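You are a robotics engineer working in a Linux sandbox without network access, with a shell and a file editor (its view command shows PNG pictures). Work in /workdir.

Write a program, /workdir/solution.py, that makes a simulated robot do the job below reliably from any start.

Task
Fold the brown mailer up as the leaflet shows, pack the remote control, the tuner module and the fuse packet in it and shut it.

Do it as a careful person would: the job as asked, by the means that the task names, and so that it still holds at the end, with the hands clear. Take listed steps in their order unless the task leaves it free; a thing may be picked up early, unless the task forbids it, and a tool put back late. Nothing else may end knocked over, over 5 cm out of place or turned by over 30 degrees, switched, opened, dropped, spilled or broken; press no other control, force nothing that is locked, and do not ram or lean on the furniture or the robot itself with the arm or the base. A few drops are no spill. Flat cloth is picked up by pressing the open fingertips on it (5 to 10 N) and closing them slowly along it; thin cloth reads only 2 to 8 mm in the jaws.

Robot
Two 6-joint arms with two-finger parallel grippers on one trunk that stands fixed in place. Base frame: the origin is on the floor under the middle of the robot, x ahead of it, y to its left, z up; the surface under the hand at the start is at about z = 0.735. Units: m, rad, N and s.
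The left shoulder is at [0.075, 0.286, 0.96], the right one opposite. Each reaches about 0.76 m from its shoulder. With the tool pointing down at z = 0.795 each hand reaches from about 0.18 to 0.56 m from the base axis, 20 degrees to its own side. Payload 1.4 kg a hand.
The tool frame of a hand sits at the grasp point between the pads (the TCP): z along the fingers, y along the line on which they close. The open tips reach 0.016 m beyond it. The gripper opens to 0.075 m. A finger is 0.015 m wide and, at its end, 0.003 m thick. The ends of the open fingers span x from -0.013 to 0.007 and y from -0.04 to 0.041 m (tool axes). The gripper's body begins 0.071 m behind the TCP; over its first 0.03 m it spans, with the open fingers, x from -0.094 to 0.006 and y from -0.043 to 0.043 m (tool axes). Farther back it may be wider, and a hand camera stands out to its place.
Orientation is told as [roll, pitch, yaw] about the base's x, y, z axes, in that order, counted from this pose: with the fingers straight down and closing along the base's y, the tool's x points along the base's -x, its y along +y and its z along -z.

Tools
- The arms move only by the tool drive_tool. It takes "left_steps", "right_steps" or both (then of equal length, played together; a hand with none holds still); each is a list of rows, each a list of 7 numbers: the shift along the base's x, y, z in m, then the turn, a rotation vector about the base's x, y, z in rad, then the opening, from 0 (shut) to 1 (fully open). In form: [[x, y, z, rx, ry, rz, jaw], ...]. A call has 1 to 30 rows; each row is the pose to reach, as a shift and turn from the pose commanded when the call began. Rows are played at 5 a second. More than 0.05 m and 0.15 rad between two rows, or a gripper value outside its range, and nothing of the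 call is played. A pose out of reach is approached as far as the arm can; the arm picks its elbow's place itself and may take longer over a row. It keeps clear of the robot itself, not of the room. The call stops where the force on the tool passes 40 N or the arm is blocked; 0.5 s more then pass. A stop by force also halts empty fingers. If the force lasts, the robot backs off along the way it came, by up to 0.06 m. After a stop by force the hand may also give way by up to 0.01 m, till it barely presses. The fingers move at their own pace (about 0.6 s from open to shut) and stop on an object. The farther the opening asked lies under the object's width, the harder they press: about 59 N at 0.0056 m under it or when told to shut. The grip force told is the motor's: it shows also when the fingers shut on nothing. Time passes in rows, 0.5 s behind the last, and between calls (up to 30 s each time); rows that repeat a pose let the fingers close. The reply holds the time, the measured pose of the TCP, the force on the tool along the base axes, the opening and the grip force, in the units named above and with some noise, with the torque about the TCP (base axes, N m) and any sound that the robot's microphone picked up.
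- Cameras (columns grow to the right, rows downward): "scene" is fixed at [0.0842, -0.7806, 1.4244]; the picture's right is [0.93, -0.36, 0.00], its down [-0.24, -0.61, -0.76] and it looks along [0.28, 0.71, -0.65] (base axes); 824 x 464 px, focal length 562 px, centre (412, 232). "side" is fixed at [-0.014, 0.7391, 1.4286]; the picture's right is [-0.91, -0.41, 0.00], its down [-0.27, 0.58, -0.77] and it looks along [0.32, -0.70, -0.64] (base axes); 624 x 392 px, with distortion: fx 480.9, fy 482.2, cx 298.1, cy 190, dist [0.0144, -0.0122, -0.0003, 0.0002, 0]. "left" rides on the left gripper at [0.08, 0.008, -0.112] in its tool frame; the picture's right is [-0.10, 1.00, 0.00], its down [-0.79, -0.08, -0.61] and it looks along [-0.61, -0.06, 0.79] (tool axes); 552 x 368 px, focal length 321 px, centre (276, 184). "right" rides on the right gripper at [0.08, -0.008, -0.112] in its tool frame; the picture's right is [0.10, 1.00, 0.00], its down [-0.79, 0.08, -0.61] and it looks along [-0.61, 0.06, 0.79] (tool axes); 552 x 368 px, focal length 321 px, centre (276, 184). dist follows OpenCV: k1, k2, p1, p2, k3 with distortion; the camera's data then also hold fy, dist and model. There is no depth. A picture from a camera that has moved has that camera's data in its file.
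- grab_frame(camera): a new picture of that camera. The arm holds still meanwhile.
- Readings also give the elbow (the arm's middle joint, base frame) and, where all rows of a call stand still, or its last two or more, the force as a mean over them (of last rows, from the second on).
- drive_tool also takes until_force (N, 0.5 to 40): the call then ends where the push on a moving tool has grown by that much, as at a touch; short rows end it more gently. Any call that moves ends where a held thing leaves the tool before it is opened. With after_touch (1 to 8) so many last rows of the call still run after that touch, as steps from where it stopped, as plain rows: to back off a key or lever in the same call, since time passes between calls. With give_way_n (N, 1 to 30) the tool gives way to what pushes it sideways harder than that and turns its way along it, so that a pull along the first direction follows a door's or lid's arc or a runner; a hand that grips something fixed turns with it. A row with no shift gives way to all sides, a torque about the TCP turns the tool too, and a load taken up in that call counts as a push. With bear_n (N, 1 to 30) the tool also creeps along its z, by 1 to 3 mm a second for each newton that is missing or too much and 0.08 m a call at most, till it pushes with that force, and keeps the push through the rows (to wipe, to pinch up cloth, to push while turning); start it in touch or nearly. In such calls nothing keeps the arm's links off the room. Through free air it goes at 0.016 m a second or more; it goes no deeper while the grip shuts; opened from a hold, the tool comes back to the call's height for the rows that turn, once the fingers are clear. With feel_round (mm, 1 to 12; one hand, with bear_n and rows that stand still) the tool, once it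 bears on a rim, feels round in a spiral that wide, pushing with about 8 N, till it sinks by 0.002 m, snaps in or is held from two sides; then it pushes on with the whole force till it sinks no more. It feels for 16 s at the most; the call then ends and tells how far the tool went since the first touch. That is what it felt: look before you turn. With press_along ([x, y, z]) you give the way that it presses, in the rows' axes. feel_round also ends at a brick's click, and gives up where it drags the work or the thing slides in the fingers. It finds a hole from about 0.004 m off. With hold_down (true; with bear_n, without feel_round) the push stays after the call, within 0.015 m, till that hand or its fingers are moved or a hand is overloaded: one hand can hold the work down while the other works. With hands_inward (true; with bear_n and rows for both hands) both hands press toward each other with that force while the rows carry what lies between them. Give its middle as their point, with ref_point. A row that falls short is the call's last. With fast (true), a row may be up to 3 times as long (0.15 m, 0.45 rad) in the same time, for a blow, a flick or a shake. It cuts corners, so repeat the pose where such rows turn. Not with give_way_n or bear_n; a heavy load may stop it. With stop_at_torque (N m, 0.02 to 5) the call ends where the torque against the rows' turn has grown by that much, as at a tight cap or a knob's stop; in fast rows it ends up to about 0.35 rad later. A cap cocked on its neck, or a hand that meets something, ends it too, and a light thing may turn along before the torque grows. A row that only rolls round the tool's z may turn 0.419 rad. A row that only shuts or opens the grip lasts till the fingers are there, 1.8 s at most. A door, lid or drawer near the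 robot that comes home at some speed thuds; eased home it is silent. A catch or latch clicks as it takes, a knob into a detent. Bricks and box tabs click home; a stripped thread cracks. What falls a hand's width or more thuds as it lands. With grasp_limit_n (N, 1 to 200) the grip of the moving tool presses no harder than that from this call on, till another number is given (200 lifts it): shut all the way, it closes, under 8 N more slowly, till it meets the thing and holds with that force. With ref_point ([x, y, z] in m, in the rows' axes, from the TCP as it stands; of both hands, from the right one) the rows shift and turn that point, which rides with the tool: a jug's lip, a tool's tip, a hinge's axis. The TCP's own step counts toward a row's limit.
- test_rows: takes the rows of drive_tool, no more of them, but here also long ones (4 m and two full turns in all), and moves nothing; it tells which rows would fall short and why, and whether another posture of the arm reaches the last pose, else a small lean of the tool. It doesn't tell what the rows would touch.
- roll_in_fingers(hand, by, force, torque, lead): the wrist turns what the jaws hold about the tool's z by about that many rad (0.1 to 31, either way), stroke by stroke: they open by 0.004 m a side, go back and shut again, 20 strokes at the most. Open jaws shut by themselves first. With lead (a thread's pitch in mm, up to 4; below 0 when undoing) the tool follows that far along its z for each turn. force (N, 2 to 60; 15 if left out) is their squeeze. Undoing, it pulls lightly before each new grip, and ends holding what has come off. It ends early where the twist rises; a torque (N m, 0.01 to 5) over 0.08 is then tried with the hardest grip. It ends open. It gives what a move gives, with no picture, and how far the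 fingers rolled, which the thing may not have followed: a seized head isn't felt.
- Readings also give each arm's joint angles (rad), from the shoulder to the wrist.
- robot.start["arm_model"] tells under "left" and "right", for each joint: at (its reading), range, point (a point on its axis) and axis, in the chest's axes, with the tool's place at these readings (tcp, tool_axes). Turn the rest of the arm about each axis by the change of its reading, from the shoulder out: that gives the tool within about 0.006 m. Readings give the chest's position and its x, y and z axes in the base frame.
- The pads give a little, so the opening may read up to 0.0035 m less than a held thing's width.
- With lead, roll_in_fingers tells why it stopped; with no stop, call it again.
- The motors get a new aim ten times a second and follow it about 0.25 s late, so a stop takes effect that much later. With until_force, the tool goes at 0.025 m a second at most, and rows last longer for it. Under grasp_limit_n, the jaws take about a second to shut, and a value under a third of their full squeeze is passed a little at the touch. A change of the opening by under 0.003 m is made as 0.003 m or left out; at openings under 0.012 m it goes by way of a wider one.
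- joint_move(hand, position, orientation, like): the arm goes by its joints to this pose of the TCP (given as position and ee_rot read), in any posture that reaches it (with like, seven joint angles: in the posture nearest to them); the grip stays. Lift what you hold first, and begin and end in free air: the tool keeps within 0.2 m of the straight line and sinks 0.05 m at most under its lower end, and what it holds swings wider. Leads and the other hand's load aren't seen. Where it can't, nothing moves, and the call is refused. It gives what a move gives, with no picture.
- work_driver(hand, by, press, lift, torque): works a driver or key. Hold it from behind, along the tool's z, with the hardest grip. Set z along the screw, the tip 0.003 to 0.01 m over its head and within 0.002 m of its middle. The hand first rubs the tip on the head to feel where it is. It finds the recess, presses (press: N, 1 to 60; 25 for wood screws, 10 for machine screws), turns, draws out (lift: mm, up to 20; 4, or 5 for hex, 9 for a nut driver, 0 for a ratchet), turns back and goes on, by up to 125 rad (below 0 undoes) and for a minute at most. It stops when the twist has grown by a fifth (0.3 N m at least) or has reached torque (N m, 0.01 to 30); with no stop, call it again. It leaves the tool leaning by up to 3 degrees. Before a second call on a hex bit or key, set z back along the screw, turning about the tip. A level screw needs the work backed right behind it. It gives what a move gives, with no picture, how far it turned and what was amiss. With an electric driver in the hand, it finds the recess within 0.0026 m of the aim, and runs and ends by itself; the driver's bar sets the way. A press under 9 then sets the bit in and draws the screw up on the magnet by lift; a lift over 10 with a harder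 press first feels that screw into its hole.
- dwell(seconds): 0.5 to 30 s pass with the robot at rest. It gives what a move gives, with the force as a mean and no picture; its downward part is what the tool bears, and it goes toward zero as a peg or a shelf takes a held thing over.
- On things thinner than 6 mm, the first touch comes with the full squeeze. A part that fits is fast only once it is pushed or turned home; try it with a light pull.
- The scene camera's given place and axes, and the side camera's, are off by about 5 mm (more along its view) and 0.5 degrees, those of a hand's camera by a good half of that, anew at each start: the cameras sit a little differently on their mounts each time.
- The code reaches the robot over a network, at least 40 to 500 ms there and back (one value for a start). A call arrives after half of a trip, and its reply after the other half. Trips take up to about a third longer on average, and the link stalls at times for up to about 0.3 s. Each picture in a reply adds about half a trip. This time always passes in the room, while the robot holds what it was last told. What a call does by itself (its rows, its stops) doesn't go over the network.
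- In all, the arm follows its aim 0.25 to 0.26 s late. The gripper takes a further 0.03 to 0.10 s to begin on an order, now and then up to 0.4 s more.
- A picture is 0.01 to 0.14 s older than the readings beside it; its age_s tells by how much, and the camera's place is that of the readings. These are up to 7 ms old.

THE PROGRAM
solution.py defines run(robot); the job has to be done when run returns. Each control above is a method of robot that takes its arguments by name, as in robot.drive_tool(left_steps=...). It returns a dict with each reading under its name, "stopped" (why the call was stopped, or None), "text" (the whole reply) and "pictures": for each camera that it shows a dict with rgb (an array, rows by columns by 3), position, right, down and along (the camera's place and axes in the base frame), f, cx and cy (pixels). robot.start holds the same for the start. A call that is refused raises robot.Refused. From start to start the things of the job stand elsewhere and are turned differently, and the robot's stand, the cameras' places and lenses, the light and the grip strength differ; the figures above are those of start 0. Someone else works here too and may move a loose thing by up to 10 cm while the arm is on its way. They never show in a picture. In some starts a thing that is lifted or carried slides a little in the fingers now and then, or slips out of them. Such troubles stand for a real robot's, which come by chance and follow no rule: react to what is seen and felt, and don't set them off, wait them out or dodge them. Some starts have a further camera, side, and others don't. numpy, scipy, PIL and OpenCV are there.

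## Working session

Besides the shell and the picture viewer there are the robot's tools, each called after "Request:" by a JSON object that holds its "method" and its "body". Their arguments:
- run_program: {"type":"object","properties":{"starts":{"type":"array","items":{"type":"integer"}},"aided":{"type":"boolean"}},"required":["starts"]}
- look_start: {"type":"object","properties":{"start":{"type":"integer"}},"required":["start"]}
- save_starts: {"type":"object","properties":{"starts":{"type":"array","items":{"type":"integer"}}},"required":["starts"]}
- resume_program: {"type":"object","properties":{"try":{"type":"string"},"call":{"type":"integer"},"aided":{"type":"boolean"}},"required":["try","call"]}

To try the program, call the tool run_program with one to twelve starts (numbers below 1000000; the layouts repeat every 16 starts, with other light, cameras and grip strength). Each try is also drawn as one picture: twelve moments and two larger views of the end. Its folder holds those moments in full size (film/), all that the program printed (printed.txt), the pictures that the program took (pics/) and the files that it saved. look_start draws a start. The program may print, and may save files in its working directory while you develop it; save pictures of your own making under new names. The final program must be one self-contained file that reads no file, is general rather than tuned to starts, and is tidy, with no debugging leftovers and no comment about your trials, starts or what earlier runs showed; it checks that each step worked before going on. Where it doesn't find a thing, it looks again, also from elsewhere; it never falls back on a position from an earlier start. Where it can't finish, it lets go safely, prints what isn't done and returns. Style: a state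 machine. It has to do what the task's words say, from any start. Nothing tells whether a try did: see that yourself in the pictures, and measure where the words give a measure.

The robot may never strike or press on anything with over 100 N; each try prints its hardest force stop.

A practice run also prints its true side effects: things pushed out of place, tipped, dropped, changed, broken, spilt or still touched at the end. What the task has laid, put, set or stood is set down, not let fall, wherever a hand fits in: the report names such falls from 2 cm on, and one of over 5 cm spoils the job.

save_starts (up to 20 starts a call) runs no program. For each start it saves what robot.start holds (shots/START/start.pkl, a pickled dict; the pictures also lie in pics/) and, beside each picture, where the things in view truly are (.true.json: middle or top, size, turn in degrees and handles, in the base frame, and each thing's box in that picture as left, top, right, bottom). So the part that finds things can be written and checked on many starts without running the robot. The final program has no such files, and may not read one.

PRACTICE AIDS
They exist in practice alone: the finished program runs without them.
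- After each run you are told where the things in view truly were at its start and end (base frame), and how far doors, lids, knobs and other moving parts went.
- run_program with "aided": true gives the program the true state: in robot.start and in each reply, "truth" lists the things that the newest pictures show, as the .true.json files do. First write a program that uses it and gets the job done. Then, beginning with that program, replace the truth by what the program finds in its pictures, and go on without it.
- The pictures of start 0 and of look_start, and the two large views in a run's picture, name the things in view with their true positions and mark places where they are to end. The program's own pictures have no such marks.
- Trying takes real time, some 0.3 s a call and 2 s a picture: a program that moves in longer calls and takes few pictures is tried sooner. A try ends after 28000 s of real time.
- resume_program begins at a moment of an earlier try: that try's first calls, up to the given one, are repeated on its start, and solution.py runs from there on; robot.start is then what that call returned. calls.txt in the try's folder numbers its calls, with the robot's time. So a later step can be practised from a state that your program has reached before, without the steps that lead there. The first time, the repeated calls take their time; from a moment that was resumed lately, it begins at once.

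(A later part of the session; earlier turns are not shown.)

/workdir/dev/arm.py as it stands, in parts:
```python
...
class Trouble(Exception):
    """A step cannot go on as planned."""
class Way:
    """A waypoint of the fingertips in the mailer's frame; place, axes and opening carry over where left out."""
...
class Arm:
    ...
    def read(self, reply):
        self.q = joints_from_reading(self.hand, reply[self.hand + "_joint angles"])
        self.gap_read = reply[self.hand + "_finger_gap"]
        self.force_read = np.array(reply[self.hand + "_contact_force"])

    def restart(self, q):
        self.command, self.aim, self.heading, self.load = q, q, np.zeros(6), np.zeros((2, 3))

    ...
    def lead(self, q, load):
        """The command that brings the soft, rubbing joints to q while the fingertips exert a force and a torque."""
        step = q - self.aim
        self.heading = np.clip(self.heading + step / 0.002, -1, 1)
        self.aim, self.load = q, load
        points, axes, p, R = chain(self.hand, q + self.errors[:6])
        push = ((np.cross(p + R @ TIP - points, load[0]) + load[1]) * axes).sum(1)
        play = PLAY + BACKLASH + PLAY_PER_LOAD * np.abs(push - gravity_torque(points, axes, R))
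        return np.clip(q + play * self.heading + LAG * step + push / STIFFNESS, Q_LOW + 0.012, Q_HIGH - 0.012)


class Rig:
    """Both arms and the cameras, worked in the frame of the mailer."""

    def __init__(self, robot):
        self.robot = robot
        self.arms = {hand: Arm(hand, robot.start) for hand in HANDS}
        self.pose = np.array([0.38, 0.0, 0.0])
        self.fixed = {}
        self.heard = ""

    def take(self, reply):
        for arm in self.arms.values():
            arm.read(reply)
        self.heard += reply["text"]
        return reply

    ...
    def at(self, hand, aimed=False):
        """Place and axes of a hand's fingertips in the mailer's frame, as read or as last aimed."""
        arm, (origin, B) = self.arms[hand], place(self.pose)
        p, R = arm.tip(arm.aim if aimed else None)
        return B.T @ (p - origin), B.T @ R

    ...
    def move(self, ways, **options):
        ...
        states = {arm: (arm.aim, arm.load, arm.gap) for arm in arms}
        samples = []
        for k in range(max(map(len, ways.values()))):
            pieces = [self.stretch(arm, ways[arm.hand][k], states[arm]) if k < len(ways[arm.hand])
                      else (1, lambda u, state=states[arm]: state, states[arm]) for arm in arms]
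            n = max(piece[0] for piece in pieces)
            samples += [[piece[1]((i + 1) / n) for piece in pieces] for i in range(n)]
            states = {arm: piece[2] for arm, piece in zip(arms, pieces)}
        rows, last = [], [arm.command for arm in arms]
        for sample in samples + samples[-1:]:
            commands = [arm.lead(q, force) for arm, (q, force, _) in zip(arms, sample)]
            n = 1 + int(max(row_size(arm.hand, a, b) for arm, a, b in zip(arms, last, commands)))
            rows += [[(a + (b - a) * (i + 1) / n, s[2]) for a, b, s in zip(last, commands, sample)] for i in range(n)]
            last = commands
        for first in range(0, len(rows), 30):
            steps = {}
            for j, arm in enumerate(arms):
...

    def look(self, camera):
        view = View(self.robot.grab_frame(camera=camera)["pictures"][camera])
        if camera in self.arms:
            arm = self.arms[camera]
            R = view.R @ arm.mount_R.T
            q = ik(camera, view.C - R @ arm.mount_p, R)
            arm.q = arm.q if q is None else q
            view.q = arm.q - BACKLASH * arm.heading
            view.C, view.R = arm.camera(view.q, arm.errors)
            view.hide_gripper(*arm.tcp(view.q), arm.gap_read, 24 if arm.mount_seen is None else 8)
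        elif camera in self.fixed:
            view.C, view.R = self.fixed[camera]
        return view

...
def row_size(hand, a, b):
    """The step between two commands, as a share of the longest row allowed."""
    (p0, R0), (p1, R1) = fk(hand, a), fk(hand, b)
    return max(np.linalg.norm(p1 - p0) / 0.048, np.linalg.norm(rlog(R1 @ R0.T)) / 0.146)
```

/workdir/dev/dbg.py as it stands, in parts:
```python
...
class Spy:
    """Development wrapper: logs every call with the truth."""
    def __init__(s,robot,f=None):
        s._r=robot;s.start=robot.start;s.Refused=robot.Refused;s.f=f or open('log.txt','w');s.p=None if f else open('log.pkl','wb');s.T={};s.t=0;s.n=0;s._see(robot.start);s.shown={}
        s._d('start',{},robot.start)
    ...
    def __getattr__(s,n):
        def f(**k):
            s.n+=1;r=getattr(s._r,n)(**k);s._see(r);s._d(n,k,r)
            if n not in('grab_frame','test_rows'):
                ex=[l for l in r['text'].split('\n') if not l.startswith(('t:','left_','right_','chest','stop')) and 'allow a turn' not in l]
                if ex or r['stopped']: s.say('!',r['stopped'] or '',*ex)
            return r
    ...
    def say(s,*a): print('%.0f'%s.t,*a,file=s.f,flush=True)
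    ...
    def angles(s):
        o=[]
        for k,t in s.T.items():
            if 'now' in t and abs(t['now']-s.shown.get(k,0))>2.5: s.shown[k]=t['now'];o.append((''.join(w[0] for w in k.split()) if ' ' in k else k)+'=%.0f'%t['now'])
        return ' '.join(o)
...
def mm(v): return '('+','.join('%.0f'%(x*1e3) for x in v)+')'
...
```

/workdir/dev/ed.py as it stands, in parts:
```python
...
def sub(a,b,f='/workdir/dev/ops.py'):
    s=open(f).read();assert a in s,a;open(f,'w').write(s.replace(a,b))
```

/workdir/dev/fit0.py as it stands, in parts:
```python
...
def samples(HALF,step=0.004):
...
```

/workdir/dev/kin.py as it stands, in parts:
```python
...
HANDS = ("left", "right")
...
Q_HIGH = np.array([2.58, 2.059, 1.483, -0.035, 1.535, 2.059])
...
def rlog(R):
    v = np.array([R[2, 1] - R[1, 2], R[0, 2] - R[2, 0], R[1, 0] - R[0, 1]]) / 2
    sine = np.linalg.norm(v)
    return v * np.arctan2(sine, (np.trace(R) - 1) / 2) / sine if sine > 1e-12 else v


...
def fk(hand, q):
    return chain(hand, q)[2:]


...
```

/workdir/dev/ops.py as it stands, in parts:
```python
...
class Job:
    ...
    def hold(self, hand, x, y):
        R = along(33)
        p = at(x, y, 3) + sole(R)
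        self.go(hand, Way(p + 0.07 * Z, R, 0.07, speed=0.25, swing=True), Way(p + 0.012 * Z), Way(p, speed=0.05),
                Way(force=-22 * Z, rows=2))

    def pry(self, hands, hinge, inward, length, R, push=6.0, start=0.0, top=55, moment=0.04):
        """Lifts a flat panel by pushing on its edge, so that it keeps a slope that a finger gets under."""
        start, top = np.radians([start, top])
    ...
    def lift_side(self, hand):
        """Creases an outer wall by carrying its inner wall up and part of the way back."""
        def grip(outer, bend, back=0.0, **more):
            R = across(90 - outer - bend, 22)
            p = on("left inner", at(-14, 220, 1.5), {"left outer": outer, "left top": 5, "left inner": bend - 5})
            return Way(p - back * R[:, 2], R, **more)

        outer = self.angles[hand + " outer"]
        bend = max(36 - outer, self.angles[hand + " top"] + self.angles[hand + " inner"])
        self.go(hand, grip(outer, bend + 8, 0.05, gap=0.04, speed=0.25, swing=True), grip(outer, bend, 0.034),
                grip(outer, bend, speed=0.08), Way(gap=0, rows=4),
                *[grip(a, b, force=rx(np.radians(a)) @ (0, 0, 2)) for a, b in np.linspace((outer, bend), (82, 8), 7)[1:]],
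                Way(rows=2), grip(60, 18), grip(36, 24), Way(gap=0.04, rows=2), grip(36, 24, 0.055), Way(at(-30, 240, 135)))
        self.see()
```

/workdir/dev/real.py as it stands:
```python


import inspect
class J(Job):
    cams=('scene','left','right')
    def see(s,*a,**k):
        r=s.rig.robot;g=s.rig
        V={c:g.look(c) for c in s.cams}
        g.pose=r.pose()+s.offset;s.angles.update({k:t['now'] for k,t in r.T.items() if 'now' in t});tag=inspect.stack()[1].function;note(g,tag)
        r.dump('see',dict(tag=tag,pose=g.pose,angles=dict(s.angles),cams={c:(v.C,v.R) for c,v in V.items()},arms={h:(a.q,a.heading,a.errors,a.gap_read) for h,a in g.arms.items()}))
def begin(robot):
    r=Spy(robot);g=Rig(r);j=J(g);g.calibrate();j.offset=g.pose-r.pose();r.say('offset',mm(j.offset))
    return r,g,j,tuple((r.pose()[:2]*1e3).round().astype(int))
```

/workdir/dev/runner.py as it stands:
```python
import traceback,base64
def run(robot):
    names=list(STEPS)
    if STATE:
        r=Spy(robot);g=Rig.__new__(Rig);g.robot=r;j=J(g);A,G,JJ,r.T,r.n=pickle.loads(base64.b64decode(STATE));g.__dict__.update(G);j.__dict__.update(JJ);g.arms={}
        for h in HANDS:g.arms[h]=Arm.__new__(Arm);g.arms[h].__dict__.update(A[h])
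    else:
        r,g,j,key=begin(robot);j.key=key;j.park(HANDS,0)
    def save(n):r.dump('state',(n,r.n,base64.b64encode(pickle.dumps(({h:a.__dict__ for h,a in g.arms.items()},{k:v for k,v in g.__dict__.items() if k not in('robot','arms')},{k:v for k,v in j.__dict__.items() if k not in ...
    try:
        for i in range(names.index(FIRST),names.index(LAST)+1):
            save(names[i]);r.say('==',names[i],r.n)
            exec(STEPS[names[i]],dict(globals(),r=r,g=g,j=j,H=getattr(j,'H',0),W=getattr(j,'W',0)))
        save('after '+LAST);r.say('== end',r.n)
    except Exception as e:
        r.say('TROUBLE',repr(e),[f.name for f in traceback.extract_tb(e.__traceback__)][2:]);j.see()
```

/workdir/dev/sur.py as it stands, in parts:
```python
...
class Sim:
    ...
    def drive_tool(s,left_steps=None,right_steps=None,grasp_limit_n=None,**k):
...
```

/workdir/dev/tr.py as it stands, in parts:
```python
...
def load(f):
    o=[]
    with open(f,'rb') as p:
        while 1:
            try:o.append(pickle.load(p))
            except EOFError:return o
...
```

```bash
cd /workdir/dev; cat sur.py s1.py many.sh tl.py film.py pv.py tr.py lg.sh ed.py
```

```text
"""Surrogate physics for working out motions."""
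import numpy as np,mujoco,cv2,pickle,json,glob,sys,os
exec(open('/workdir/dev/kin.py').read());exec(open('/workdir/dev/model.py').read())
LONG={'front':'front wall','back':'back wall','lid':'lid','flap':'tuck flap'}
for h in HANDS: LONG.update({h+' front ear':h+' front ear',h+' back ear':h+' back ear',h+' wing':h+' lid wing',h+' outer':h+' outer wall',h+' top':h+' wall top',h+' inner':h+' inner wall'})
ITEMS={'remote control':(.042,.146,.09,'.8 .8 .8'),'tuner module':(.046,.092,.05,'1 1 .9'),'fuse packet':(.04,.062,.02,'.2 .3 .8')}
def S(v): return ' '.join('%.5f'%x for x in np.ravel(v))
def layout(n):
    return {t['name']:t for f in sorted(glob.glob(f'/workdir/shots/{n%16}/pics/*.true.json')) for t in json.load(open(f))['things']}
def xml(T,mu):
    c=T['brown mailer']['centre'];A=[];X=[];E=[];U=[]
    def panel(n):
        par,pt,ax,out=PANELS[n];o=out.copy()
        if 'inner' in n:o[:,1]=np.clip(o[:,1],-.2435,.2435)
        A.append(f'<mesh name="{n}" vertex="{S([o+[0,0,.0011],o-[0,0,.0011]])}"/>');sg=np.append(np.sign(o.mean(0)[:2]),1)*1e-3;odd='ear' in n or 'wing' in n
        Bx=[(sg*(59,95,1.5),sg*(109,146,1.5))] if 'ear' in n else [(sg*(162,87,1.5),sg*(207,147,1.5))] if odd else [(o.min(0),o.max(0))]
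        G=''.join(f'<geom type="box" pos="{S((a+b)/2)}" size="{S(abs(b-a)[:2]/2)} .0015" density="{0 if odd else 300}" friction="{mu[0]}" rgba=".8 .6 .4 1"/>' for a,b in Bx)+odd*f'<geom type="mesh" mesh="{n}" density="400" friction="{mu[0]}" rgba=".8 .6 .4 1"/>'
        j=f'<joint name="{n}" pos="{S(pt)}" axis="{S(ax)}" range="-.5 {2.12 if "top" in n or "inner" in n else 3.0 if "ear" in n else 2.38}" damping=".002" armature="2e-5"/>' if par else '<freejoint name="box"/>'
        return f'<body gravcomp=".5" name="{n}" '+(f'pos="{c[0]} {c[1]} .746" euler="0 0 {np.radians(T["brown mailer"]["yaw"]+90)}"' if not par else '')+f'>{j}{G}'+''.join(panel(k) for k in PANELS if PANELS[k][0]==n)+'</body>'
    B=panel('base')
    for h in HANDS:
        for a,b in(('outer','front'),('outer','back'),('wing','back')):X.append(f'<exclude body1="{h} {a}" body2="{b}"/>')
        ct=f'contype="{2 if h=="left" else 4}" conaffinity="{5 if h=="left" else 3}" mass="0" rgba="{".3 .4 .3" if h=="left" else ".3 .3 .45"} 1"';F=''
        for s in(1,-1):
            def ring(z,x0,x1,t):return[(x,s*y,z) for x in(x0,x1) for y in(0,t)]
            A.append(f'<mesh name="{h}t{s}" vertex="{S(np.array(ring(.0158,-.006,.007,.0022)+ring(-.018,-.02,.008,.0052))+[0,s*.0008,0])}"/><mesh name="{h}u{s}" vertex="{S(np.array(ring(-.018,-.02,.008,.005)+ring(-.055,-.045,.008,.021)+ring(-.07,-.05,.008,.021))+[0,s*.001,0])}"/>')
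            F+=f'<body name="{h} finger{s}" gravcomp="1"><inertial pos="0 0 0" mass=".05" diaginertia="1e-5 1e-5 1e-5"/><joint name="{h}f{s}" type="slide" axis="0 {s} 0" range="-.002 .038" armature="2" damping="200"/><geom type="box" pos=".0005 {s*.0013} -.001" size=".0065 .0013 .017" friction="{mu[1]}" priority="1" {ct}/><geom type="mesh" mesh="{h}t{s}" friction="{mu[1]}" priority="1" {ct}/><geom type="mesh" mesh="{h}u{s}" friction="{mu[1]}" priority="1" {ct}/></body>'
        E.append(f'<joint joint1="{h}f1" joint2="{h}f-1" solref=".004 1"/>')
        def body(i,pos,ax,m,com,geo):return f'<body name="{h} link{i}" pos="{pos}" gravcomp="1"><inertial pos="{com}" mass="{m}" diaginertia=".002 .002 .002"/><joint name="{h}{i}" axis="{ax}" armature="{.032 if i<3 else .002}" solreffriction=".004 1" solimpfriction=".999 .999 .001"/>'+''.join(f'<geom {g} {ct}/>' for g in geo)
        B+=body(0,f'.06 {.3*SIDE[h]} .96','0 0 1',.2,'0 0 0',[])+body(1,'.02 0 0','0 1 0',1.47,'0 0 .132',['type="capsule" group="3" fromto="0 0 0 0 0 .264" size=".035"'])+body(2,'0 0 .264','0 1 0',.98,'.12 0 .03',['type="capsule" group="3" fromto=".04 0 .06 .245 0 .06" size=".035"'])+body(3,'.245 0 .06','0 1 0',.47,'0 0 -.05',['type="capsule" fromto="0 0 0 .07 0 -.074" size=".033"'])+body(4,'0 0 -.074','1 0 0',.4,'0 0 0',['type="cylinder" size=".033 .04"'])+body(5,'0 0 0','0 0 1',.4,'0 0 -.08',['type="cylinder" pos="0 0 -.05" size=".035 .02"'])
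        B+=f'<body name="{h} palm" pos="-.044 0 -.1663" quat="0 0 1 0"><geom type="box" pos="-.044 0 -.086" size=".05 .044 .015" {ct}/><body name="{h} camera"><geom type="box" pos=".09 0 -.125" euler="0 -.66 0" size=".015 .015 .015" {ct}/><geom type="capsule" fromto="0 0 -.11 .08 0 -.125" size=".007" {ct}/></body>{F}</body>'+'</body>'*6
        U+=[f'<position joint="{h}{i}" kp="{80 if i<3 else 10}" kv="{5 if i<3 else 1.5}"/>' for i in range(6)]+[f'<position joint="{h}f1" kp="40000" forcerange="-50 100"/>']
    for n,(w,l,m,col) in ITEMS.items():
        t=T[n];B+=f'<body name="{n}" pos="{S(t["centre"])}" euler="0 0 {np.radians(t["yaw"])}"><freejoint name="{n}"/><geom type="box" size="{w/2} {l/2} .008" mass="{m}" friction=".6" rgba="{col} 1"/></body>'
    return f'''<mujoco><compiler angle="radian"/><option timestep=".002" integrator="implicitfast" cone="elliptic" impratio="20" noslip_iterations="0"><flag multiccd="enable"/></option><default><geom solref=".005 1" solimp=".99 .999 .0005"/></default><asset>{"".join(A)}</asset><worldbody>
<geom type="box" pos="{c[0]+.08} {c[1]} .726" size=".235 .43 .02" friction="{mu[2]}" rgba=".45 .45 .45 1"/><geom type="box" pos="{c[0]+.3} 0 .7145" size=".456 .8 .02" rgba=".5 .4 .3 1"/>{B}</worldbody><contact>{"".join(X)}</contact><equality>{"".join(E)}</equality><actuator>{"".join(U)}</actuator></mujoco>'''
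BALLS=np.array([(.092,0,-.128,.03),(0,.04,.005,.012),(0,-.04,.005,.012),(-.044,0,-.12,.04)]+[(x,y,-.06,.018) for x in(-.004,-.028,-.05) for y in(-.056,.056)]+[(x,y,-.086,.02) for x in(-.005,-.044,-.083) for y in(-.034,0,.034)])
def balls(h,q):
    pts,ax,p,R=chain(h,q)
    return np.vstack([BALLS[:,:3]@R.T+p,pts[4],pts[4]+.07*ax[4],pts[3],.7*pts[3]+.3*pts[2]]),np.append(BALLS[:,3],[.04,.038,.045,.045])
def clearance(cmd):
    B={h:balls(h,cmd[h]) for h in HANDS};o={}
    for h,(P,r) in B.items():o[h+'-body']=min((np.hypot(np.maximum(P[:,0]-.14,0),np.maximum(abs(P[:,2]-.825)-.03,0))-r).min(),(np.hypot(P[:,0],P[:,1])-.06-r).min())
    (P,r),(Q,t)=B.values();o['arms']=(np.linalg.norm(P[:,None]-Q,axis=2)-r[:,None]-t).min()
    return o
class Sim:
    Refused=KeyError
    def __init__(s,n=0,mu=eval(os.environ.get('MU','(.75,.8,.75)')),k=float(os.environ.get('K',.6)),seed=0,click=.05,shift=None):
        T=layout(n);s.rng=np.random.default_rng(seed);s.k=k;s.click=click
        if shift is not None:
            d=np.array(shift)-T['brown mailer']['centre'][:2]
            for t in T.values():
                if 'centre' in t:t['centre'][:2]=(t['centre'][:2]+d).tolist()
        s.m=m=mujoco.MjModel.from_xml_string(xml(T,mu));s.d=d=mujoco.MjData(m)
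        s.start=pickle.load(open(f'/workdir/shots/{n%16}/start.pkl','rb'))
        s.qa={h:m.joint(h+'0').qposadr[0] for h in HANDS};s.va={h:m.joint(h+'0').dofadr[0] for h in HANDS};s.ua={'left':0,'right':7}
        s.cn=list(LONG);s.cq=np.array([m.joint(n).qposadr[0] for n in s.cn]);s.cv=np.array([m.joint(n).dofadr[0] for n in s.cn]);s.latched=set()
        s.cj=np.array([m.joint(n).id for n in s.cn]);s.peak=np.full(len(s.cn),.173)
        s.My=np.array([k*np.ptp(PANELS[n][3]@PANELS[n][2])*(2.9 if 'top' in n else 2.4) for n in s.cn]);m.dof_damping[s.cv]=.02*s.My
        s.cmd={};s.gap={};s.fr={h:1+.12*s.rng.standard_normal(6) for h in HANDS};s.frames=[];s.every=0;s.touch=set();s.views=[(-125,35,.55)];s.sound=''
        for h in HANDS:s.put(h,joints_from_reading(h,s.start[h+'_joint angles']),.075)
        s.hist=[];s.wait(.2);s.start.update(s.reply())
    def put(s,h,q,g):
        s.d.qpos[s.qa[h]:s.qa[h]+8]=[*q,g/2,g/2];s.d.ctrl[s.ua[h]:s.ua[h]+7]=[*q,g/2];s.cmd[h]=q;s.gap[h]=g;s.hist=[]
    def setbox(s,ang,rest=None,pose=None):
        for n,a in ang.items():
            i=s.cq[s.cn.index(n)];s.d.qpos[i]=np.radians(a);s.m.qpos_spring[i]=np.radians((rest or {}).get(n,a));s.peak[s.cn.index(n)]=.173+s.m.qpos_spring[i]/.55
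        if pose is not None:s.d.qpos[:7]=[pose[0],pose[1],.746,np.cos(pose[2]/2),0,0,np.sin(pose[2]/2)]
    def q(s,h):return s.d.qpos[s.qa[h]:s.qa[h]+6].copy()
    def tick(s):
        m,d=s.m,s.d;s.hist=(s.hist+[(dict(s.cmd),dict(s.gap))])[-8:];c,g=s.hist[0]
        for h in HANDS:
            u=s.ua[h];d.ctrl[u:u+6]=c[h];d.ctrl[u+6]+=np.clip((g[h]/2 if g[h]>1e-4 else -.002)-d.ctrl[u+6],-.00125,.00125);v=s.va[h]
            load=abs(d.actuator_force[u:u+6]+d.qfrc_gravcomp[v:v+6])
            m.dof_frictionloss[v:v+6]=(np.array([.73,.9,.9,.25,.2,.2])+np.array([0,.17,.17,0,0,0])*load)*s.fr[h]
        q=d.qpos[s.cq];r=m.qpos_spring[s.cq];o=q-r;s.peak=np.maximum(s.peak,abs(q));m.jnt_stiffness[s.cj]=s.My*np.interp(s.peak,[.3,1.2],[1,float(os.environ.get('SOFT',.42))])/(.09+.48*s.peak)
        m.qpos_spring[s.cq]=r+np.sign(o)*(np.maximum(abs(o)-.09-.48*abs(q),0)+.004*np.maximum(np.minimum(abs(o),.09+.48*abs(q))-.116-.333*abs(q),0))
        for h in HANDS:
            i=[s.cn.index(h+x) for x in(' outer',' top',' inner')];a=q[i];y=.098+.071*np.cos(a[0])+.007*np.cos(a[:2].sum())+.069*np.cos(a.sum())
            if a.sum()>4.3 and y>.088 and h not in s.latched:s.latched.add(h);s.sound+=' a click'
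            if h in s.latched:m.qpos_spring[s.cq[i]]=np.pi/2;m.jnt_stiffness[s.cj[i]]=2.;m.dof_damping[s.cv[i]]=.02;m.dof_armature[s.cv[i]]=3e-4
        mujoco.mj_step(m,d,10)
        for b in m.geom_bodyid[d.contact.geom]:
            n=[m.body(x).name for x in b]
            if any(w in n[0]+n[1] for w in('link','palm','camera')) or all('finger' in x for x in n):s.touch.add('/'.join(n))
        if s.every and round(d.time/.02)%round(s.every/.02)==0:s.snap()
    def wait(s,t):
        for _ in range(round(t/.02)):s.tick()
    def angles(s):return dict(zip(s.cn,np.degrees(s.d.qpos[s.cq])))
    def force(s,h):
        F=np.zeros(3);f=np.zeros(6)
        for i,c in enumerate(s.d.contact):
            for k,sg in((0,-1),(1,1)):
                if s.m.body(s.m.geom_bodyid[c.geom[k]]).name.startswith(h+' finger'):mujoco.mj_contactForce(s.m,s.d,i,f);F+=sg*c.frame.reshape(3,3).T@f[:3]
        return F
    def reply(s,stopped=None):
        r={'t':s.d.time,'stopped':stopped,'text':'t:'+('\nsound:'+s.sound if s.sound else '')+('\nTOUCH '+str(s.touch) if s.touch else '')};s.touch=set();s.sound=''
        for h in HANDS:
            q=s.q(h)+.0022*np.clip((s.cmd[h]-s.q(h))/.005,-1,1);k=SIDE[h]
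            r.update({h+'_joint angles':[-k*q[0],q[1],0,q[2]+np.pi/2,q[3]+np.pi/2,k*q[4]+np.pi/2,k*q[5]],h+'_finger_gap':2*s.d.qpos[s.qa[h]+6],h+'_contact_force':s.force(h),h+'_gripper_force':0})
        r['truth']=[{'name':'brown mailer '+LONG[n],'now':a} for n,a in s.angles().items()]
        for n,b in[('brown mailer','base')]+[(n,n) for n in ITEMS]:
            B=s.d.body(b);R=B.xmat.reshape(3,3);r['truth'].append({'name':n,'centre':(B.xpos+[0,0,.001*(b=='base')]).tolist(),'yaw':np.degrees(np.arctan2(R[1,0],R[0,0]))-90*(b=='base'),'tilt':np.degrees(np.arccos(min(R[2,2],1)))})
        return r
    def drive_tool(s,left_steps=None,right_steps=None,grasp_limit_n=None,**k):
        st={h:x for h,x in zip(HANDS,(left_steps,right_steps)) if x};P={h:fk(h,s.cmd[h]) for h in st};s.wait(.14);near={}
        if grasp_limit_n:
            for h in st:s.m.actuator_forcerange[s.ua[h]+6]=[-2*min(grasp_limit_n,50),100]
        for i in range(len(next(iter(st.values())))):
            a=dict(s.cmd);b={h:ik(h,P[h][0]+st[h][i][:3],rexp(st[h][i][3:6])@P[h][1]) for h in st}
            for h in st:
                if b[h] is None:b[h]=a[h];s.sound+=' out of reach'
                s.gap[h]=st[h][i][6]*.075
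            for n,c in clearance({**a,**b}).items():
                if c<min(.012,near.get(n,(1,))[0]/1e3 if n in near else 1):near[n]=(round(c*1e3),i+1)
            for u in range(10):
                for h in st:s.cmd[h]=a[h]+(b[h]-a[h])*(u+1)/10
                s.tick()
        if near:s.touch.add(str(near))
        s.wait(.5);r=s.reply();s.wait(.14);return r
    def joint_move(s,hand,position,orientation,**k):
        a=s.cmd[hand];b=ik(hand,np.array(position),Rot.from_euler('xyz',orientation).as_matrix()@DOWN)
        for u in range(25):s.cmd[hand]=a+(b-a)*(u+1)/25;s.tick()
        s.wait(.5);return s.reply()
    def dwell(s,seconds):s.wait(seconds);return s.reply()
    def test_rows(s,**k):return {'text':'','stopped':None}
    def grab_frame(s,camera):s.wait(.3);return {**s.reply(),'pictures':s.start['pictures']}
    def snap(s,tag=''):s.frames.append((s.d.qpos.copy(),'%.1f %s'%(s.d.time,tag)))
    def render(s,qpos,view,W=330,H=250,tag=''):
        m=s.m;d=mujoco.MjData(m);d.qpos[:]=qpos;mujoco.mj_kinematics(m,d);az,el=np.radians(view[:2])
        z=-np.array([np.cos(az)*np.cos(el),np.sin(az)*np.cos(el),np.sin(el)]);x=unit(np.cross(z,[0,0,1]));y=np.cross(z,x);C=qpos[:3]+(view[3] if len(view)>3 else [0,0,.06])-2*z*view[2]
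        u,v=np.meshgrid(np.arange(W)-W/2,np.arange(H)-H/2);V=z+(u[...,None]*x+v[...,None]*y)/(2.3*W);g=np.zeros(W*H,np.int32);m.bvh_aabb[:m.body_bvhnum.sum(),3:]=3;D=np.zeros(W*H);N=np.zeros(W*H*3)
        mujoco.mj_multiRay(m,d,C,V.ravel(),np.array([1,1,1,0,0,0],np.uint8),1,-1,g,D,N,W*H,10.)
        im=(m.geom_rgba[g,:3]*(.55+.6*np.clip(N.reshape(-1,3)@unit(-z+[.3,.2,.8]),-.3,1))[:,None]*255).clip(0,255);im[g<0]=230;im=im.reshape(H,W,3).astype(np.uint8);g=g.reshape(H,W)
        im[1:][g[1:]!=g[:-1]]//=2;im[:,1:][g[:,1:]!=g[:,:-1]]//=2;im=im[...,::-1].copy();cv2.putText(im,tag,(3,13),0,.45,(0,0,255),1);return im
    def film(s,name='/workdir/v.png',n=12,t0=0,t1=1e9,views=None,cols=4):
        F=[f for f in s.frames if t0<=float(f[1].split()[0])<=t1];views=views or s.views
        F=[F[i] for i in np.unique(np.linspace(0,len(F)-1,n).round().astype(int))]
        I=[s.render(q,v,tag=t) for q,t in F for v in views];I+=[I[0]*0]*(-len(I)%cols)
        cv2.imwrite(name,np.vstack([np.hstack(I[i:i+cols]) for i in range(0,len(I),cols)]))
if __name__=='__main__':
    import time
    for n in range(16):
        T=layout(n);c=np.array(T['brown mailer']['centre'][:2])
        print(n,c,[(k[:4],((T[k]['centre'][:2]-c)*1e3).round().astype(int).tolist(),T[k]['yaw']) for k in ITEMS if k in T])
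    s=Sim(0);t=time.time();s.wait(2);print(time.time()-t);s.snap();s.setbox({'front':90,'back':90,'left back ear':90,'right outer':90,'right top':45,'right inner':45});s.snap();t=time.time();s.film(views=[(-125,35,.55),(-90,10,.9)]);print(time.time()-t)
"""s1.py LAYOUT FIRST LAST: runs these steps of seq.py in the surrogate, from the saved state before FIRST."""
from st import *
exec(open('/workdir/dev/seq.py').read())
n=int(sys.argv[1]);names=list(STEPS);a=names.index(sys.argv[2]) if len(sys.argv)>2 else 0;b=names.index(sys.argv[3]) if len(sys.argv)>3 else len(names)-1
sim,g,j=setup(n,float(os.environ.get('NOISE',0)),seed=n)
MF=('qpos_spring','jnt_stiffness','dof_damping','actuator_forcerange');DF=('qpos','qvel','ctrl');SF=('cmd','gap','hist','peak','latched')
if a:
    M,D,t,Ss,g.arms,g.pose,jd=pickle.load(open(f'/tmp/st_{n}_{names[a]}.pkl','rb'));sim.d.time=t;sim.__dict__.update(Ss);j.__dict__.update(jd);sim.frames=[]
    for k in MF:getattr(sim.m,k)[:]=M[k]
    for k in DF:getattr(sim.d,k)[:]=D[k]
    g.take(g.robot.dwell(seconds=.1));g.robot.angles()
try:
    for i in range(a,b+1):
        exec(STEPS[names[i]],dict(globals(),H=getattr(j,'H',0),W=getattr(j,'W',0)))
        if i+1<len(names):pickle.dump(({k:getattr(sim.m,k).copy() for k in MF},{k:getattr(sim.d,k).copy() for k in DF},sim.d.time,{k:getattr(sim,k) for k in SF},g.arms,g.pose,{k:v for k,v in j.__dict__.items() if k not in('rig','go')}),open(f'/tmp/st_{n}_{names[i+1]}.pkl','wb'))
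except Trouble as e:
    import traceback;print('TROUBLE',e,[f'{f.name}:{f.lineno}' for f in traceback.extract_tb(e.__traceback__) if f.filename=='ops'])
finally: pickle.dump(sim.frames,open(os.environ.get('FR','/tmp/frames.pkl'),'wb'))
# many.sh "layouts" first last lines
for n in $1; do echo $n; done | xargs -P2 -I{} sh -c "OMP_NUM_THREADS=1 FR=/tmp/f{}.pkl python3 s1.py {} $2 $3 > /tmp/o{} 2>&1"
for n in $1; do echo "-- $n"; sed -E 's/ l\([^)]*\)F\([^)]*\) r\([^)]*\)F\([^)]*\)//; s/TOUCH //; s/["{}'"'"']//g' /tmp/o$n | tail -n ${4:-99} | cut -c1-150; done
from sur import *
s=Sim(8);a=sys.argv;last={};t=-9
for q,tag in pickle.load(open('/tmp/frames.pkl','rb')):
    T=float(tag.split()[0])
    if float(a[1])<=T<=float(a[2]) and T>=t+float(a[3])-.01:
        t=T;o=[];B=Rot.from_quat([*q[4:7],q[3]])
        for n,x in zip(s.cn,np.degrees(q[s.cq])):
            if abs(x-last.get(n,0))>2:last[n]=x;o.append((''.join(w[0] for w in n.split()) if ' ' in n else n)+'=%.0f'%x)
        for h in HANDS:
            p,R=fk(h,q[s.qa[h]:s.qa[h]+6]);p=B.inv().apply(p+.015*R[:,2]-q[:3])*1e3;g=q[s.qa[h]+6]*2e3
            if np.abs(np.append(p,g)-last.get(h,0)).max()>1.5:last[h]=np.append(p,g);o.append(h[0].upper()+'(%.0f,%.0f,%.0f|%.0f)'%(*p,g))
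        print(t,'%.0f,%.0f,%.0f'%tuple(q[:3]*1e3-[0,0,746]),'%.0f,%.0f,%.0f'%tuple(B.as_euler('xyz',degrees=True)),*o)
from sur import *
s=Sim(int(os.environ.get('N',8)));s.frames=pickle.load(open('/tmp/frames.pkl','rb'));a=sys.argv
s.film(t0=float(a[1]),t1=float(a[2]),n=int(a[3]),views=eval(a[4]) if len(a)>4 else [(-140,30,.5)])
"""pv.py RUN t1 t2 ...: the pictures taken nearest to these times."""
from tr import *
L=[(r.get('t'),k['camera'],r['pictures'][k['camera']]['rgb']) if n=='grab_frame' else (r.get('t'),None,None) for n,k,r in load('../runs/'+sys.argv[1]+'/log.pkl') if n!='note']
P=[];t=0
for T,c,im in L:
    t=T or t
    if c:P.append((t,c,im))
rows=[]
for t in map(float,sys.argv[2:]):
    row=[]
    for cam in('scene','left','right'):
        T,c,im=min((p for p in P if p[1]==cam),key=lambda p:abs(p[0]-t))
        im=cv2.resize(im[40:374,170:670] if cam=='scene' else im,(450,300),interpolation=cv2.INTER_AREA)[...,::-1].copy();cv2.putText(im,'%.0f %s'%(T,c),(4,14),0,.5,(0,255,255),1);row.append(im)
    rows.append(np.hstack(row))
cv2.imwrite('../v.png',np.vstack(rows))
import pickle,glob,sys,numpy as np
from kin import *
np.set_printoptions(precision=0,suppress=True,linewidth=200)
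def load(f):
    o=[]
    with open(f,'rb') as p:
        while 1:
            try:o.append(pickle.load(p))
            except EOFError:return o
def calls(d):
    cmd={};q={}
    for n,k,r in load(d+'/log.pkl'):
        if n in('note','grab_frame','test_rows'):continue
        new={h:joints_from_reading(h,r[h+'_joint angles']) for h in HANDS}
        if n=='joint_move': cmd[k['hand']]=(np.array(k['position']),Rot.from_euler('xyz',k['orientation']).as_matrix()@DOWN)
        if n=='drive_tool':
            for h in HANDS:
                if h+'_steps' in k:
                    p0,R0=cmd[h];P=[(p0+s[:3],rexp(s[3:6])@R0) for s in k[h+'_steps']]
                    bad=r['stopped'] or 'out of reach' in r['text']
                    if not bad: yield h,q[h],np.array([ik(h,*cmd[h])]+[ik(h,*x) for x in P]),new[h],r
                    cmd[h]=fk(h,new[h]) if bad else P[-1]
        q=new
if __name__=='__main__':
  for d in sys.argv[1:]:
    for h,q0,C,q1,r in calls(d):
        pts,ax,p,R=chain(h,q1)
        print('%3.0f'%r['t'],h[0],'cmd-q',(C[-1]-q1)*1e3,'last',(C[-1]-C[-2])*1e3,'moved',(q1-q0)*1e3,'g',gravity_torque(pts,ax,R)[1:5]*10,'z%.0f'%((p[2]-.761)*1e3),np.array(r['left_contact_force']),np.array(r['left_position'])*1e3)
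# lg.sh RUN [lines]: compact logs of all starts of a run
for d in /workdir/runs/$1*; do echo "-- $(basename $d)"; sed -E 's/ l\([^)]*\)F\([^)]*\) r\([^)]*\)F\([^)]*\)//; s/<module>/./; s/\(the readings.*//; s/; the commanded pose.*//' $d/log.txt | grep -v '==' | grep -vE '^[0-9]+ \. \([^)]*\) -?[0-9]+ $' | tail -n ${2:-99} | cut -c1-250; done
"""put('name', text): replaces a method in ops.py, or adds it at the end."""
import re
def put(text,f='/workdir/dev/ops.py'):
    s=open(f).read()
    for m in re.split(r'(?m)^(?=    def )',text.strip('\n')+'\n')[1:]:
        name=re.match(r'    def (\w+)',m).group(1);m=m.rstrip('\n')+'\n'
        k=re.search(r'(?ms)^    def %s\(.*?(?=\n    def |\n\n\S|\Z)'%name,s)
        s=s[:k.start()]+m+s[k.end():] if k else s.rstrip('\n')+'\n\n'+m
    open(f,'w').write(s)
def sub(a,b,f='/workdir/dev/ops.py'):
    s=open(f).read();assert a in s,a;open(f,'w').write(s.replace(a,b))
```

View /workdir/runs/013_start8/film.png

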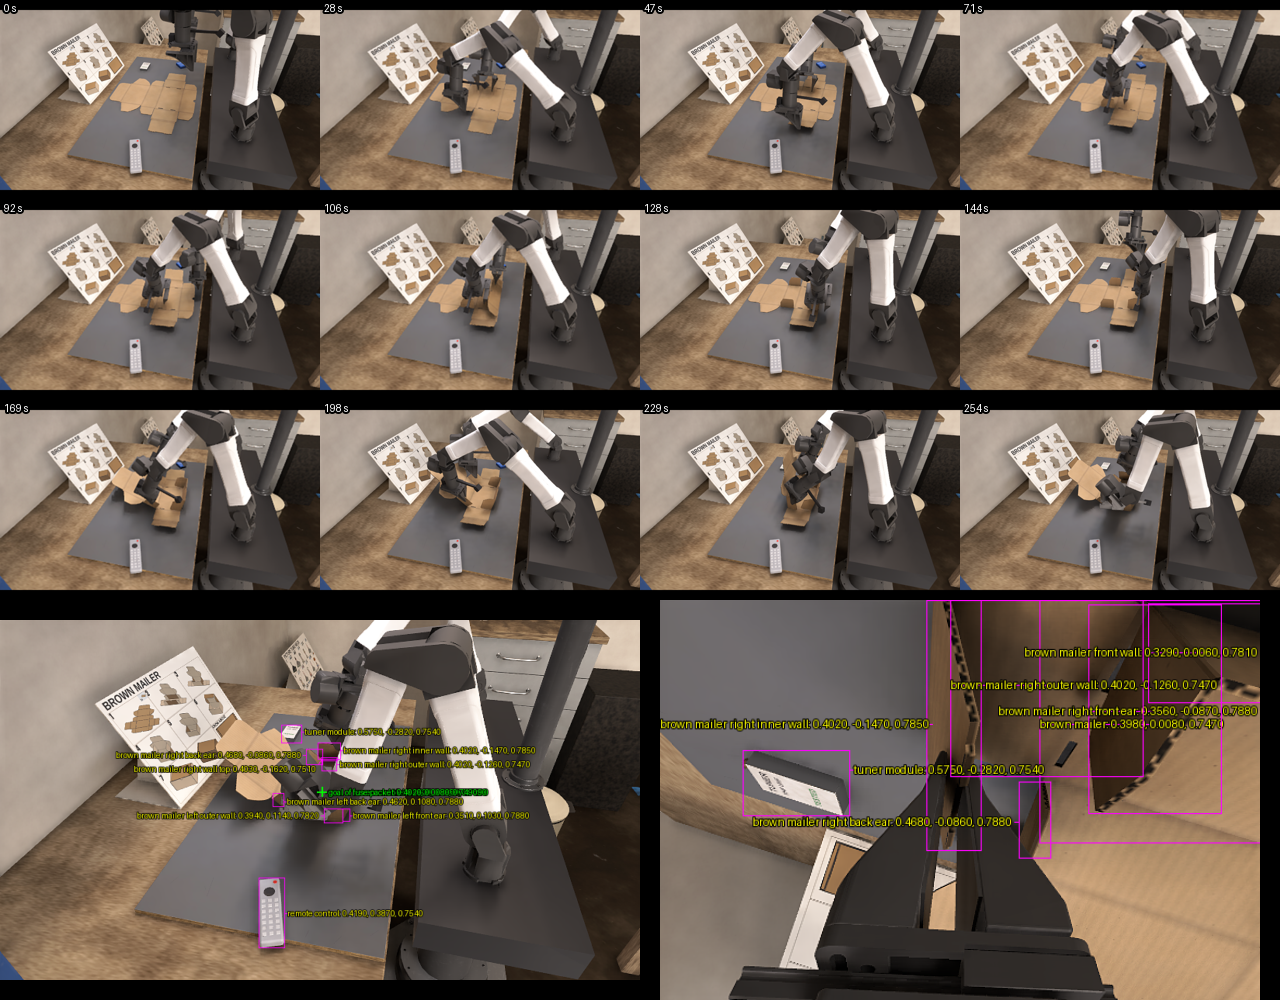

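```bash
cd /workdir/dev; python3 pv.py 013_start8 207 219 248; python3 - <<'E'
from tr import *
for n,k,r in load('../runs/013_start8/log.pkl'):
    if n in('note',):continue
    if 205<r.get('t',210)<230 and r.get('t'): print(r['t'],n,k.get('camera'),len(r.get('truth',[])),[(t['name'][13:],t['now']) for t in r.get('truth',[]) if 'right outer' in t['name']])
E
```

```text
207.3 drive_tool None 16 []
215.1 drive_tool None 16 [('right outer wall', 77.9)]
219.0 drive_tool None 16 []
226.3 drive_tool None 16 [('right outer wall', 91.3)]
229.2 drive_tool None 16 [('right outer wall', -0.1)]
```

View /workdir/v.png

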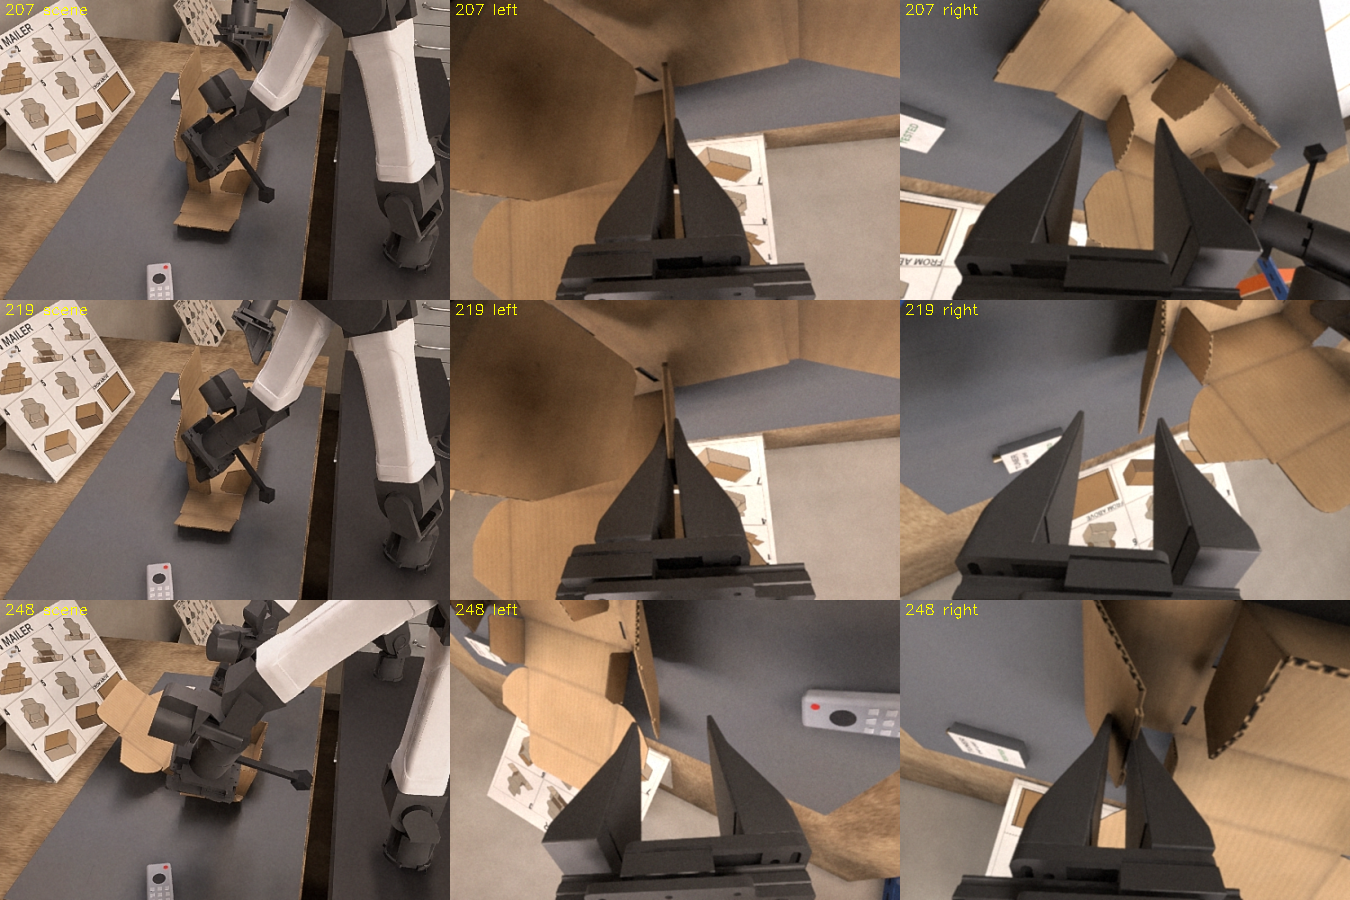

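```bash
cd /workdir/dev; python3 - <<'E'
from tr import *
t=0
for n,k,r in load('../runs/013_start8/log.pkl'):
    if n in('note',):continue
    t=r.get('t') or t
    if 205<t<230: print(t,n[:4],k.get('camera'),' '.join(''.join(w[0] for w in x['name'].replace('brown mailer ','').split())+('=%.0f'%x['now'] if 'now' in x else '') for x in r.get('truth',[])))
print(r['truth'][:5])
E
```

```text
207.3 driv None bm rc i tm fp lbe=68 low=1 lfe=73 lwt=4 llw=0 liw=23 bw=86 bwb riw=23 rlw=0 l=-0
207.3 grab scene bm rc i tm fp lbe=68 low=1 lfe=73 lwt=4 llw=0 liw=23 bw=86 bwb riw=23 rlw=0 l=-0
207.3 grab left bm rc i tm fp lbe=68 low=1 lfe=73 lwt=4 llw=0 liw=23 bw=86 bwb riw=23 rlw=0 l=-0
207.3 grab right bm rc i tm fp lbe=68 low=1 lfe=73 lwt=4 llw=0 liw=23 bw=86 bwb riw=23 rlw=0 l=-0
215.1 driv None bm rc i tm fp lbe=69 riw=11 low=1 rwt=2 lfe=73 lwt=4 rlw=0 llw=0 rfe=93 row=78 liw=23
219.0 driv None bm rc i tm fp lbe=68 low=1 lfe=73 lwt=4 llw=0 liw=23 riw=18 bw=86 bwb l=-0 fw=72
219.0 grab scene bm rc i tm fp lbe=68 low=1 lfe=73 lwt=4 llw=0 liw=23 riw=18 bw=86 bwb l=-0 fw=72
219.0 grab left bm rc i tm fp lbe=68 low=1 lfe=73 lwt=4 llw=0 liw=23 riw=18 bw=86 bwb l=-0 fw=72
219.0 grab right bm rc i tm fp lbe=68 low=1 lfe=73 lwt=4 llw=0 liw=23 riw=18 bw=86 bwb l=-0 fw=72
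226.3 driv None bm rc i tm fp lbe=68 riw=29 rwt=22 low=0 lfe=74 lwt=4 row=91 rfe=94 llw=0 rlw=0 rbe=114
229.2 driv None bm rc i tm fp lbe=70 riw=40 rfe=93 low=0 row=-0 rbe=88 lfe=74 rwt=86 lwt=4 llw=0 rlw=0
229.2 grab scene bm rc i tm fp lbe=70 riw=40 rfe=93 low=0 row=-0 rbe=88 lfe=74 rwt=86 lwt=4 llw=0 rlw=0
229.2 grab left bm rc i tm fp lbe=70 riw=40 rfe=93 low=0 row=-0 rbe=88 lfe=74 rwt=86 lwt=4 llw=0 rlw=0
229.2 grab right bm rc i tm fp lbe=70 riw=40 rfe=93 low=0 row=-0 rbe=88 lfe=74 rwt=86 lwt=4 llw=0 rlw=0Traceback (most recent call last):
  File "<stdin>", line 7, in <module>
KeyError: 'truth'
```

```bash
cd /workdir/dev; cat st.py; python3 - <<'E'
from ed import *
f='/workdir/dev/arm.py'
s=open(f).read()
a=s.index("        rows, last = [], [arm.command for arm in arms]");b=s.index("    def look(self, camera)")
s=s[:a]+'''        plan = []
        for sample in samples + samples[-1:]:
            for arm, (q, load, gap) in zip(arms, sample):
                arm.wanted, arm.gap = arm.lead(q, load), gap
            plan.append([np.append(arm.wanted, arm.gap) for arm in self.arms.values()])
        self.play(np.array(plan), arms, **options)

    def play(self, plan, moving, **options):
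        """Sends both arms' joint commands and openings, in as many calls as they need."""
        arms, stops = list(self.arms.values()), 0
        while len(plan):
            rows, last = [], np.array([np.append(arm.command, gap) for arm, gap in zip(arms, plan[0, :, 6])])
            for step in plan:
                n = 1 + int(max(row_size(arm.hand, a[:6], b[:6]) for arm, a, b in zip(arms, last, step)))
                rows += list(np.linspace(last, step, n + 1)[1:])
                last = step
            plan, steps = np.array(rows), {}
            for j, arm in enumerate(arms):
                if arm in moving or not np.allclose(arm.command, arm.wanted):
                    steps[arm.hand + "_steps"] = [arm.row(row) for row in plan[:self.chunk, j]]
                    arm.command = plan[:self.chunk, j, :6][-1]
            reply = self.take(self.robot.drive_tool(**steps, **options))
            if "left the tool" in (reply["stopped"] or "") and stops < 6:
                for arm in arms:
                    arm.command, arm.unsure = arm.q, True
                plan, stops = plan[min(int(re.search(r"row (\\d+)", reply["stopped"] + " row 1")[1]), len(plan)) - 1:], stops + 1
            elif reply["stopped"] or "out of reach" in reply["text"]:
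                for arm in arms if reply["stopped"] else moving:
                    arm.restart(arm.q)
                    arm.unsure = True
                raise Trouble("a move was cut short")
            else:
                plan = plan[self.chunk:]

'''+s[b:]
s=s.replace("self.command, self.aim, self.heading, self.load = q, q, np.zeros(6), np.zeros((2, 3))","self.command = self.wanted = self.aim = q\n        self.heading, self.load, self.unsure = np.zeros(6), np.zeros((2, 3)), False")
s=s.replace('''Q_LOW + 0.012, Q_HIGH - 0.012)
''','''Q_LOW + 0.012, Q_HIGH - 0.012)

    def row(self, step):
        (p0, R0), (p, R) = fk(self.hand, self.command), fk(self.hand, step[:6])
        return [*(p - p0).tolist(), *rlog(R @ R0.T).tolist(), float(np.clip(step[6] / 0.075, 0, 1))]
''')
s=s.replace('''of the mailer."""

    def __init__(self, robot):''','''of the mailer."""
    chunk = 30

    def __init__(self, robot):''')
open(f,'w').write(s)
sub("import numpy as np\nimport cv2","import re\n\nimport cv2\nimport numpy as np",'/workdir/dev/kin.py')
sub("g.arms[h].__dict__.update(A[h])","g.arms[h].__dict__.update({'wanted':A[h]['command'],'unsure':False,**A[h]})",'/workdir/dev/runner.py')
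sub("def see(s,*a,**k):","def see(s,expect={},**k):",'/workdir/dev/real.py')
sub("s.angles.update({k:t['now'] for k,t in r.T.items() if 'now' in t})","s.angles.update(expect);s.angles.update({k:t['now'] for k,t in r.fresh.items() if 'now' in t})",'/workdir/dev/real.py')
sub("tag=tag,pose","tag=tag,fresh=list(r.fresh),pose",'/workdir/dev/real.py')
sub("                if ex or r['stopped']:","                if s.verbose: s.say('   ',s.angles(),*[h[0]+mm(np.array(r[h+'_contact_force'])/1e3)+'%.0f'%(r[h+'_finger_gap']*1e3) for h in HANDS])\n                if ex or r['stopped']:",'/workdir/dev/dbg.py')
sub("    def __init__(s,robot,f=None):","    verbose=False\n    def __init__(s,robot,f=None):",'/workdir/dev/dbg.py')
sub("Way(at(-30, 240, 135)))\n        self.see()","Way(at(-30, 240, 135)))\n        self.see({hand + ' outer': 37, hand + ' top': 3, hand + ' inner': 19})")
sub("rows=2))\n        self.see()\n\n    def roll_side","rows=2))\n        self.see({'back': 87})\n\n    def roll_side")
E
python3 - <<'E'
import sys;sys.path.insert(0,'/workdir/dev')
from tr import *
for n,k,r in load('/workdir/runs/013_start8/log.pkl'):
    if n=='drive_tool' and r['stopped']: print(repr(r['stopped']),r['text'][:300])
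E
sh many.sh "8" slide free 14
```

```text
"""Runs the steps in the surrogate."""
from sur import *
import inspect,copy
for f in('vis','arm','ops','dbg'):exec(compile(open(f'/workdir/dev/{f}.py').read(),f,'exec'))
class J(Job):
    noise=0
    def see(s,*a,**k):
        r=s.rig.robot;g=s.rig;N=r._r.rng.standard_normal
        g.pose=r.pose()+s.noise*N(3)*[1e-3,1e-3,.005];s.angles.update({k:t['now']+s.noise*N() for k,t in r.T.items() if 'now' in t});note(g,inspect.stack()[1].function)
def setup(n=0,noise=0,out=sys.stdout,**k):
    sim=Sim(n,**k);sim.every=.2;g=Rig(Spy(sim,out));j=J(g);j.noise=noise;g.pose=g.robot.pose()
    for h,a in g.arms.items():a.errors[6:9]=noise*1e-3*sim.rng.standard_normal(3);g.resync(h)
    j.park(HANDS,0)
    return sim,g,j
'stopped in row 18 (left hand): the held thing left the tool; the commanded pose is now the measured one' t: 253.5
left_position: [0.3847, 0.1171, 0.8555]
left_ee_rot: [-1.117, -0.251, 0.414]
left_contact_force: [-0.9, 1.1, 2.8]
left_moment: [0.12, -0.05, 0.07]
left_finger_gap: 0.0594
left_gripper_force: 2.1
left_joint angles: [0.126, 0.368, 0.0, 2.538, -0.682, 0.775, 0.792]
left_elbow: [0.1741, 0.2859,
-- 8
125 <module> (364,2,-0) 2 front=87
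135 front_ear (364,3,-0) 2 rfe=93
140 <module> (364,3,-0) 2 front=69
158 raise_back (383,2,0) 0 back=31 lbe=69 rbe=70
162 raise_back (380,1,-0) 1 back=87
167 <module> (380,1,-0) 1 rbe=91
178 lift_side (380,2,0) 1 ro=39 ri=11
188 roll_side (380,2,-0) 1 rfe=90 ro=90 rt=46 ri=128
193 <module> (380,2,-0) 1 lbe=91 rt=51 ri=125
200 !  sound: a click
204 lift_side (380,2,-0) 1 back=81 lo=38 li=13 rt=71 ri=105
214 !  sound: a click
214 roll_side (380,2,-0) 1 front=66 lfe=90 lo=89 lt=71 li=107
220 <module> (377,2,-0) 1 li=87 ri=87
```

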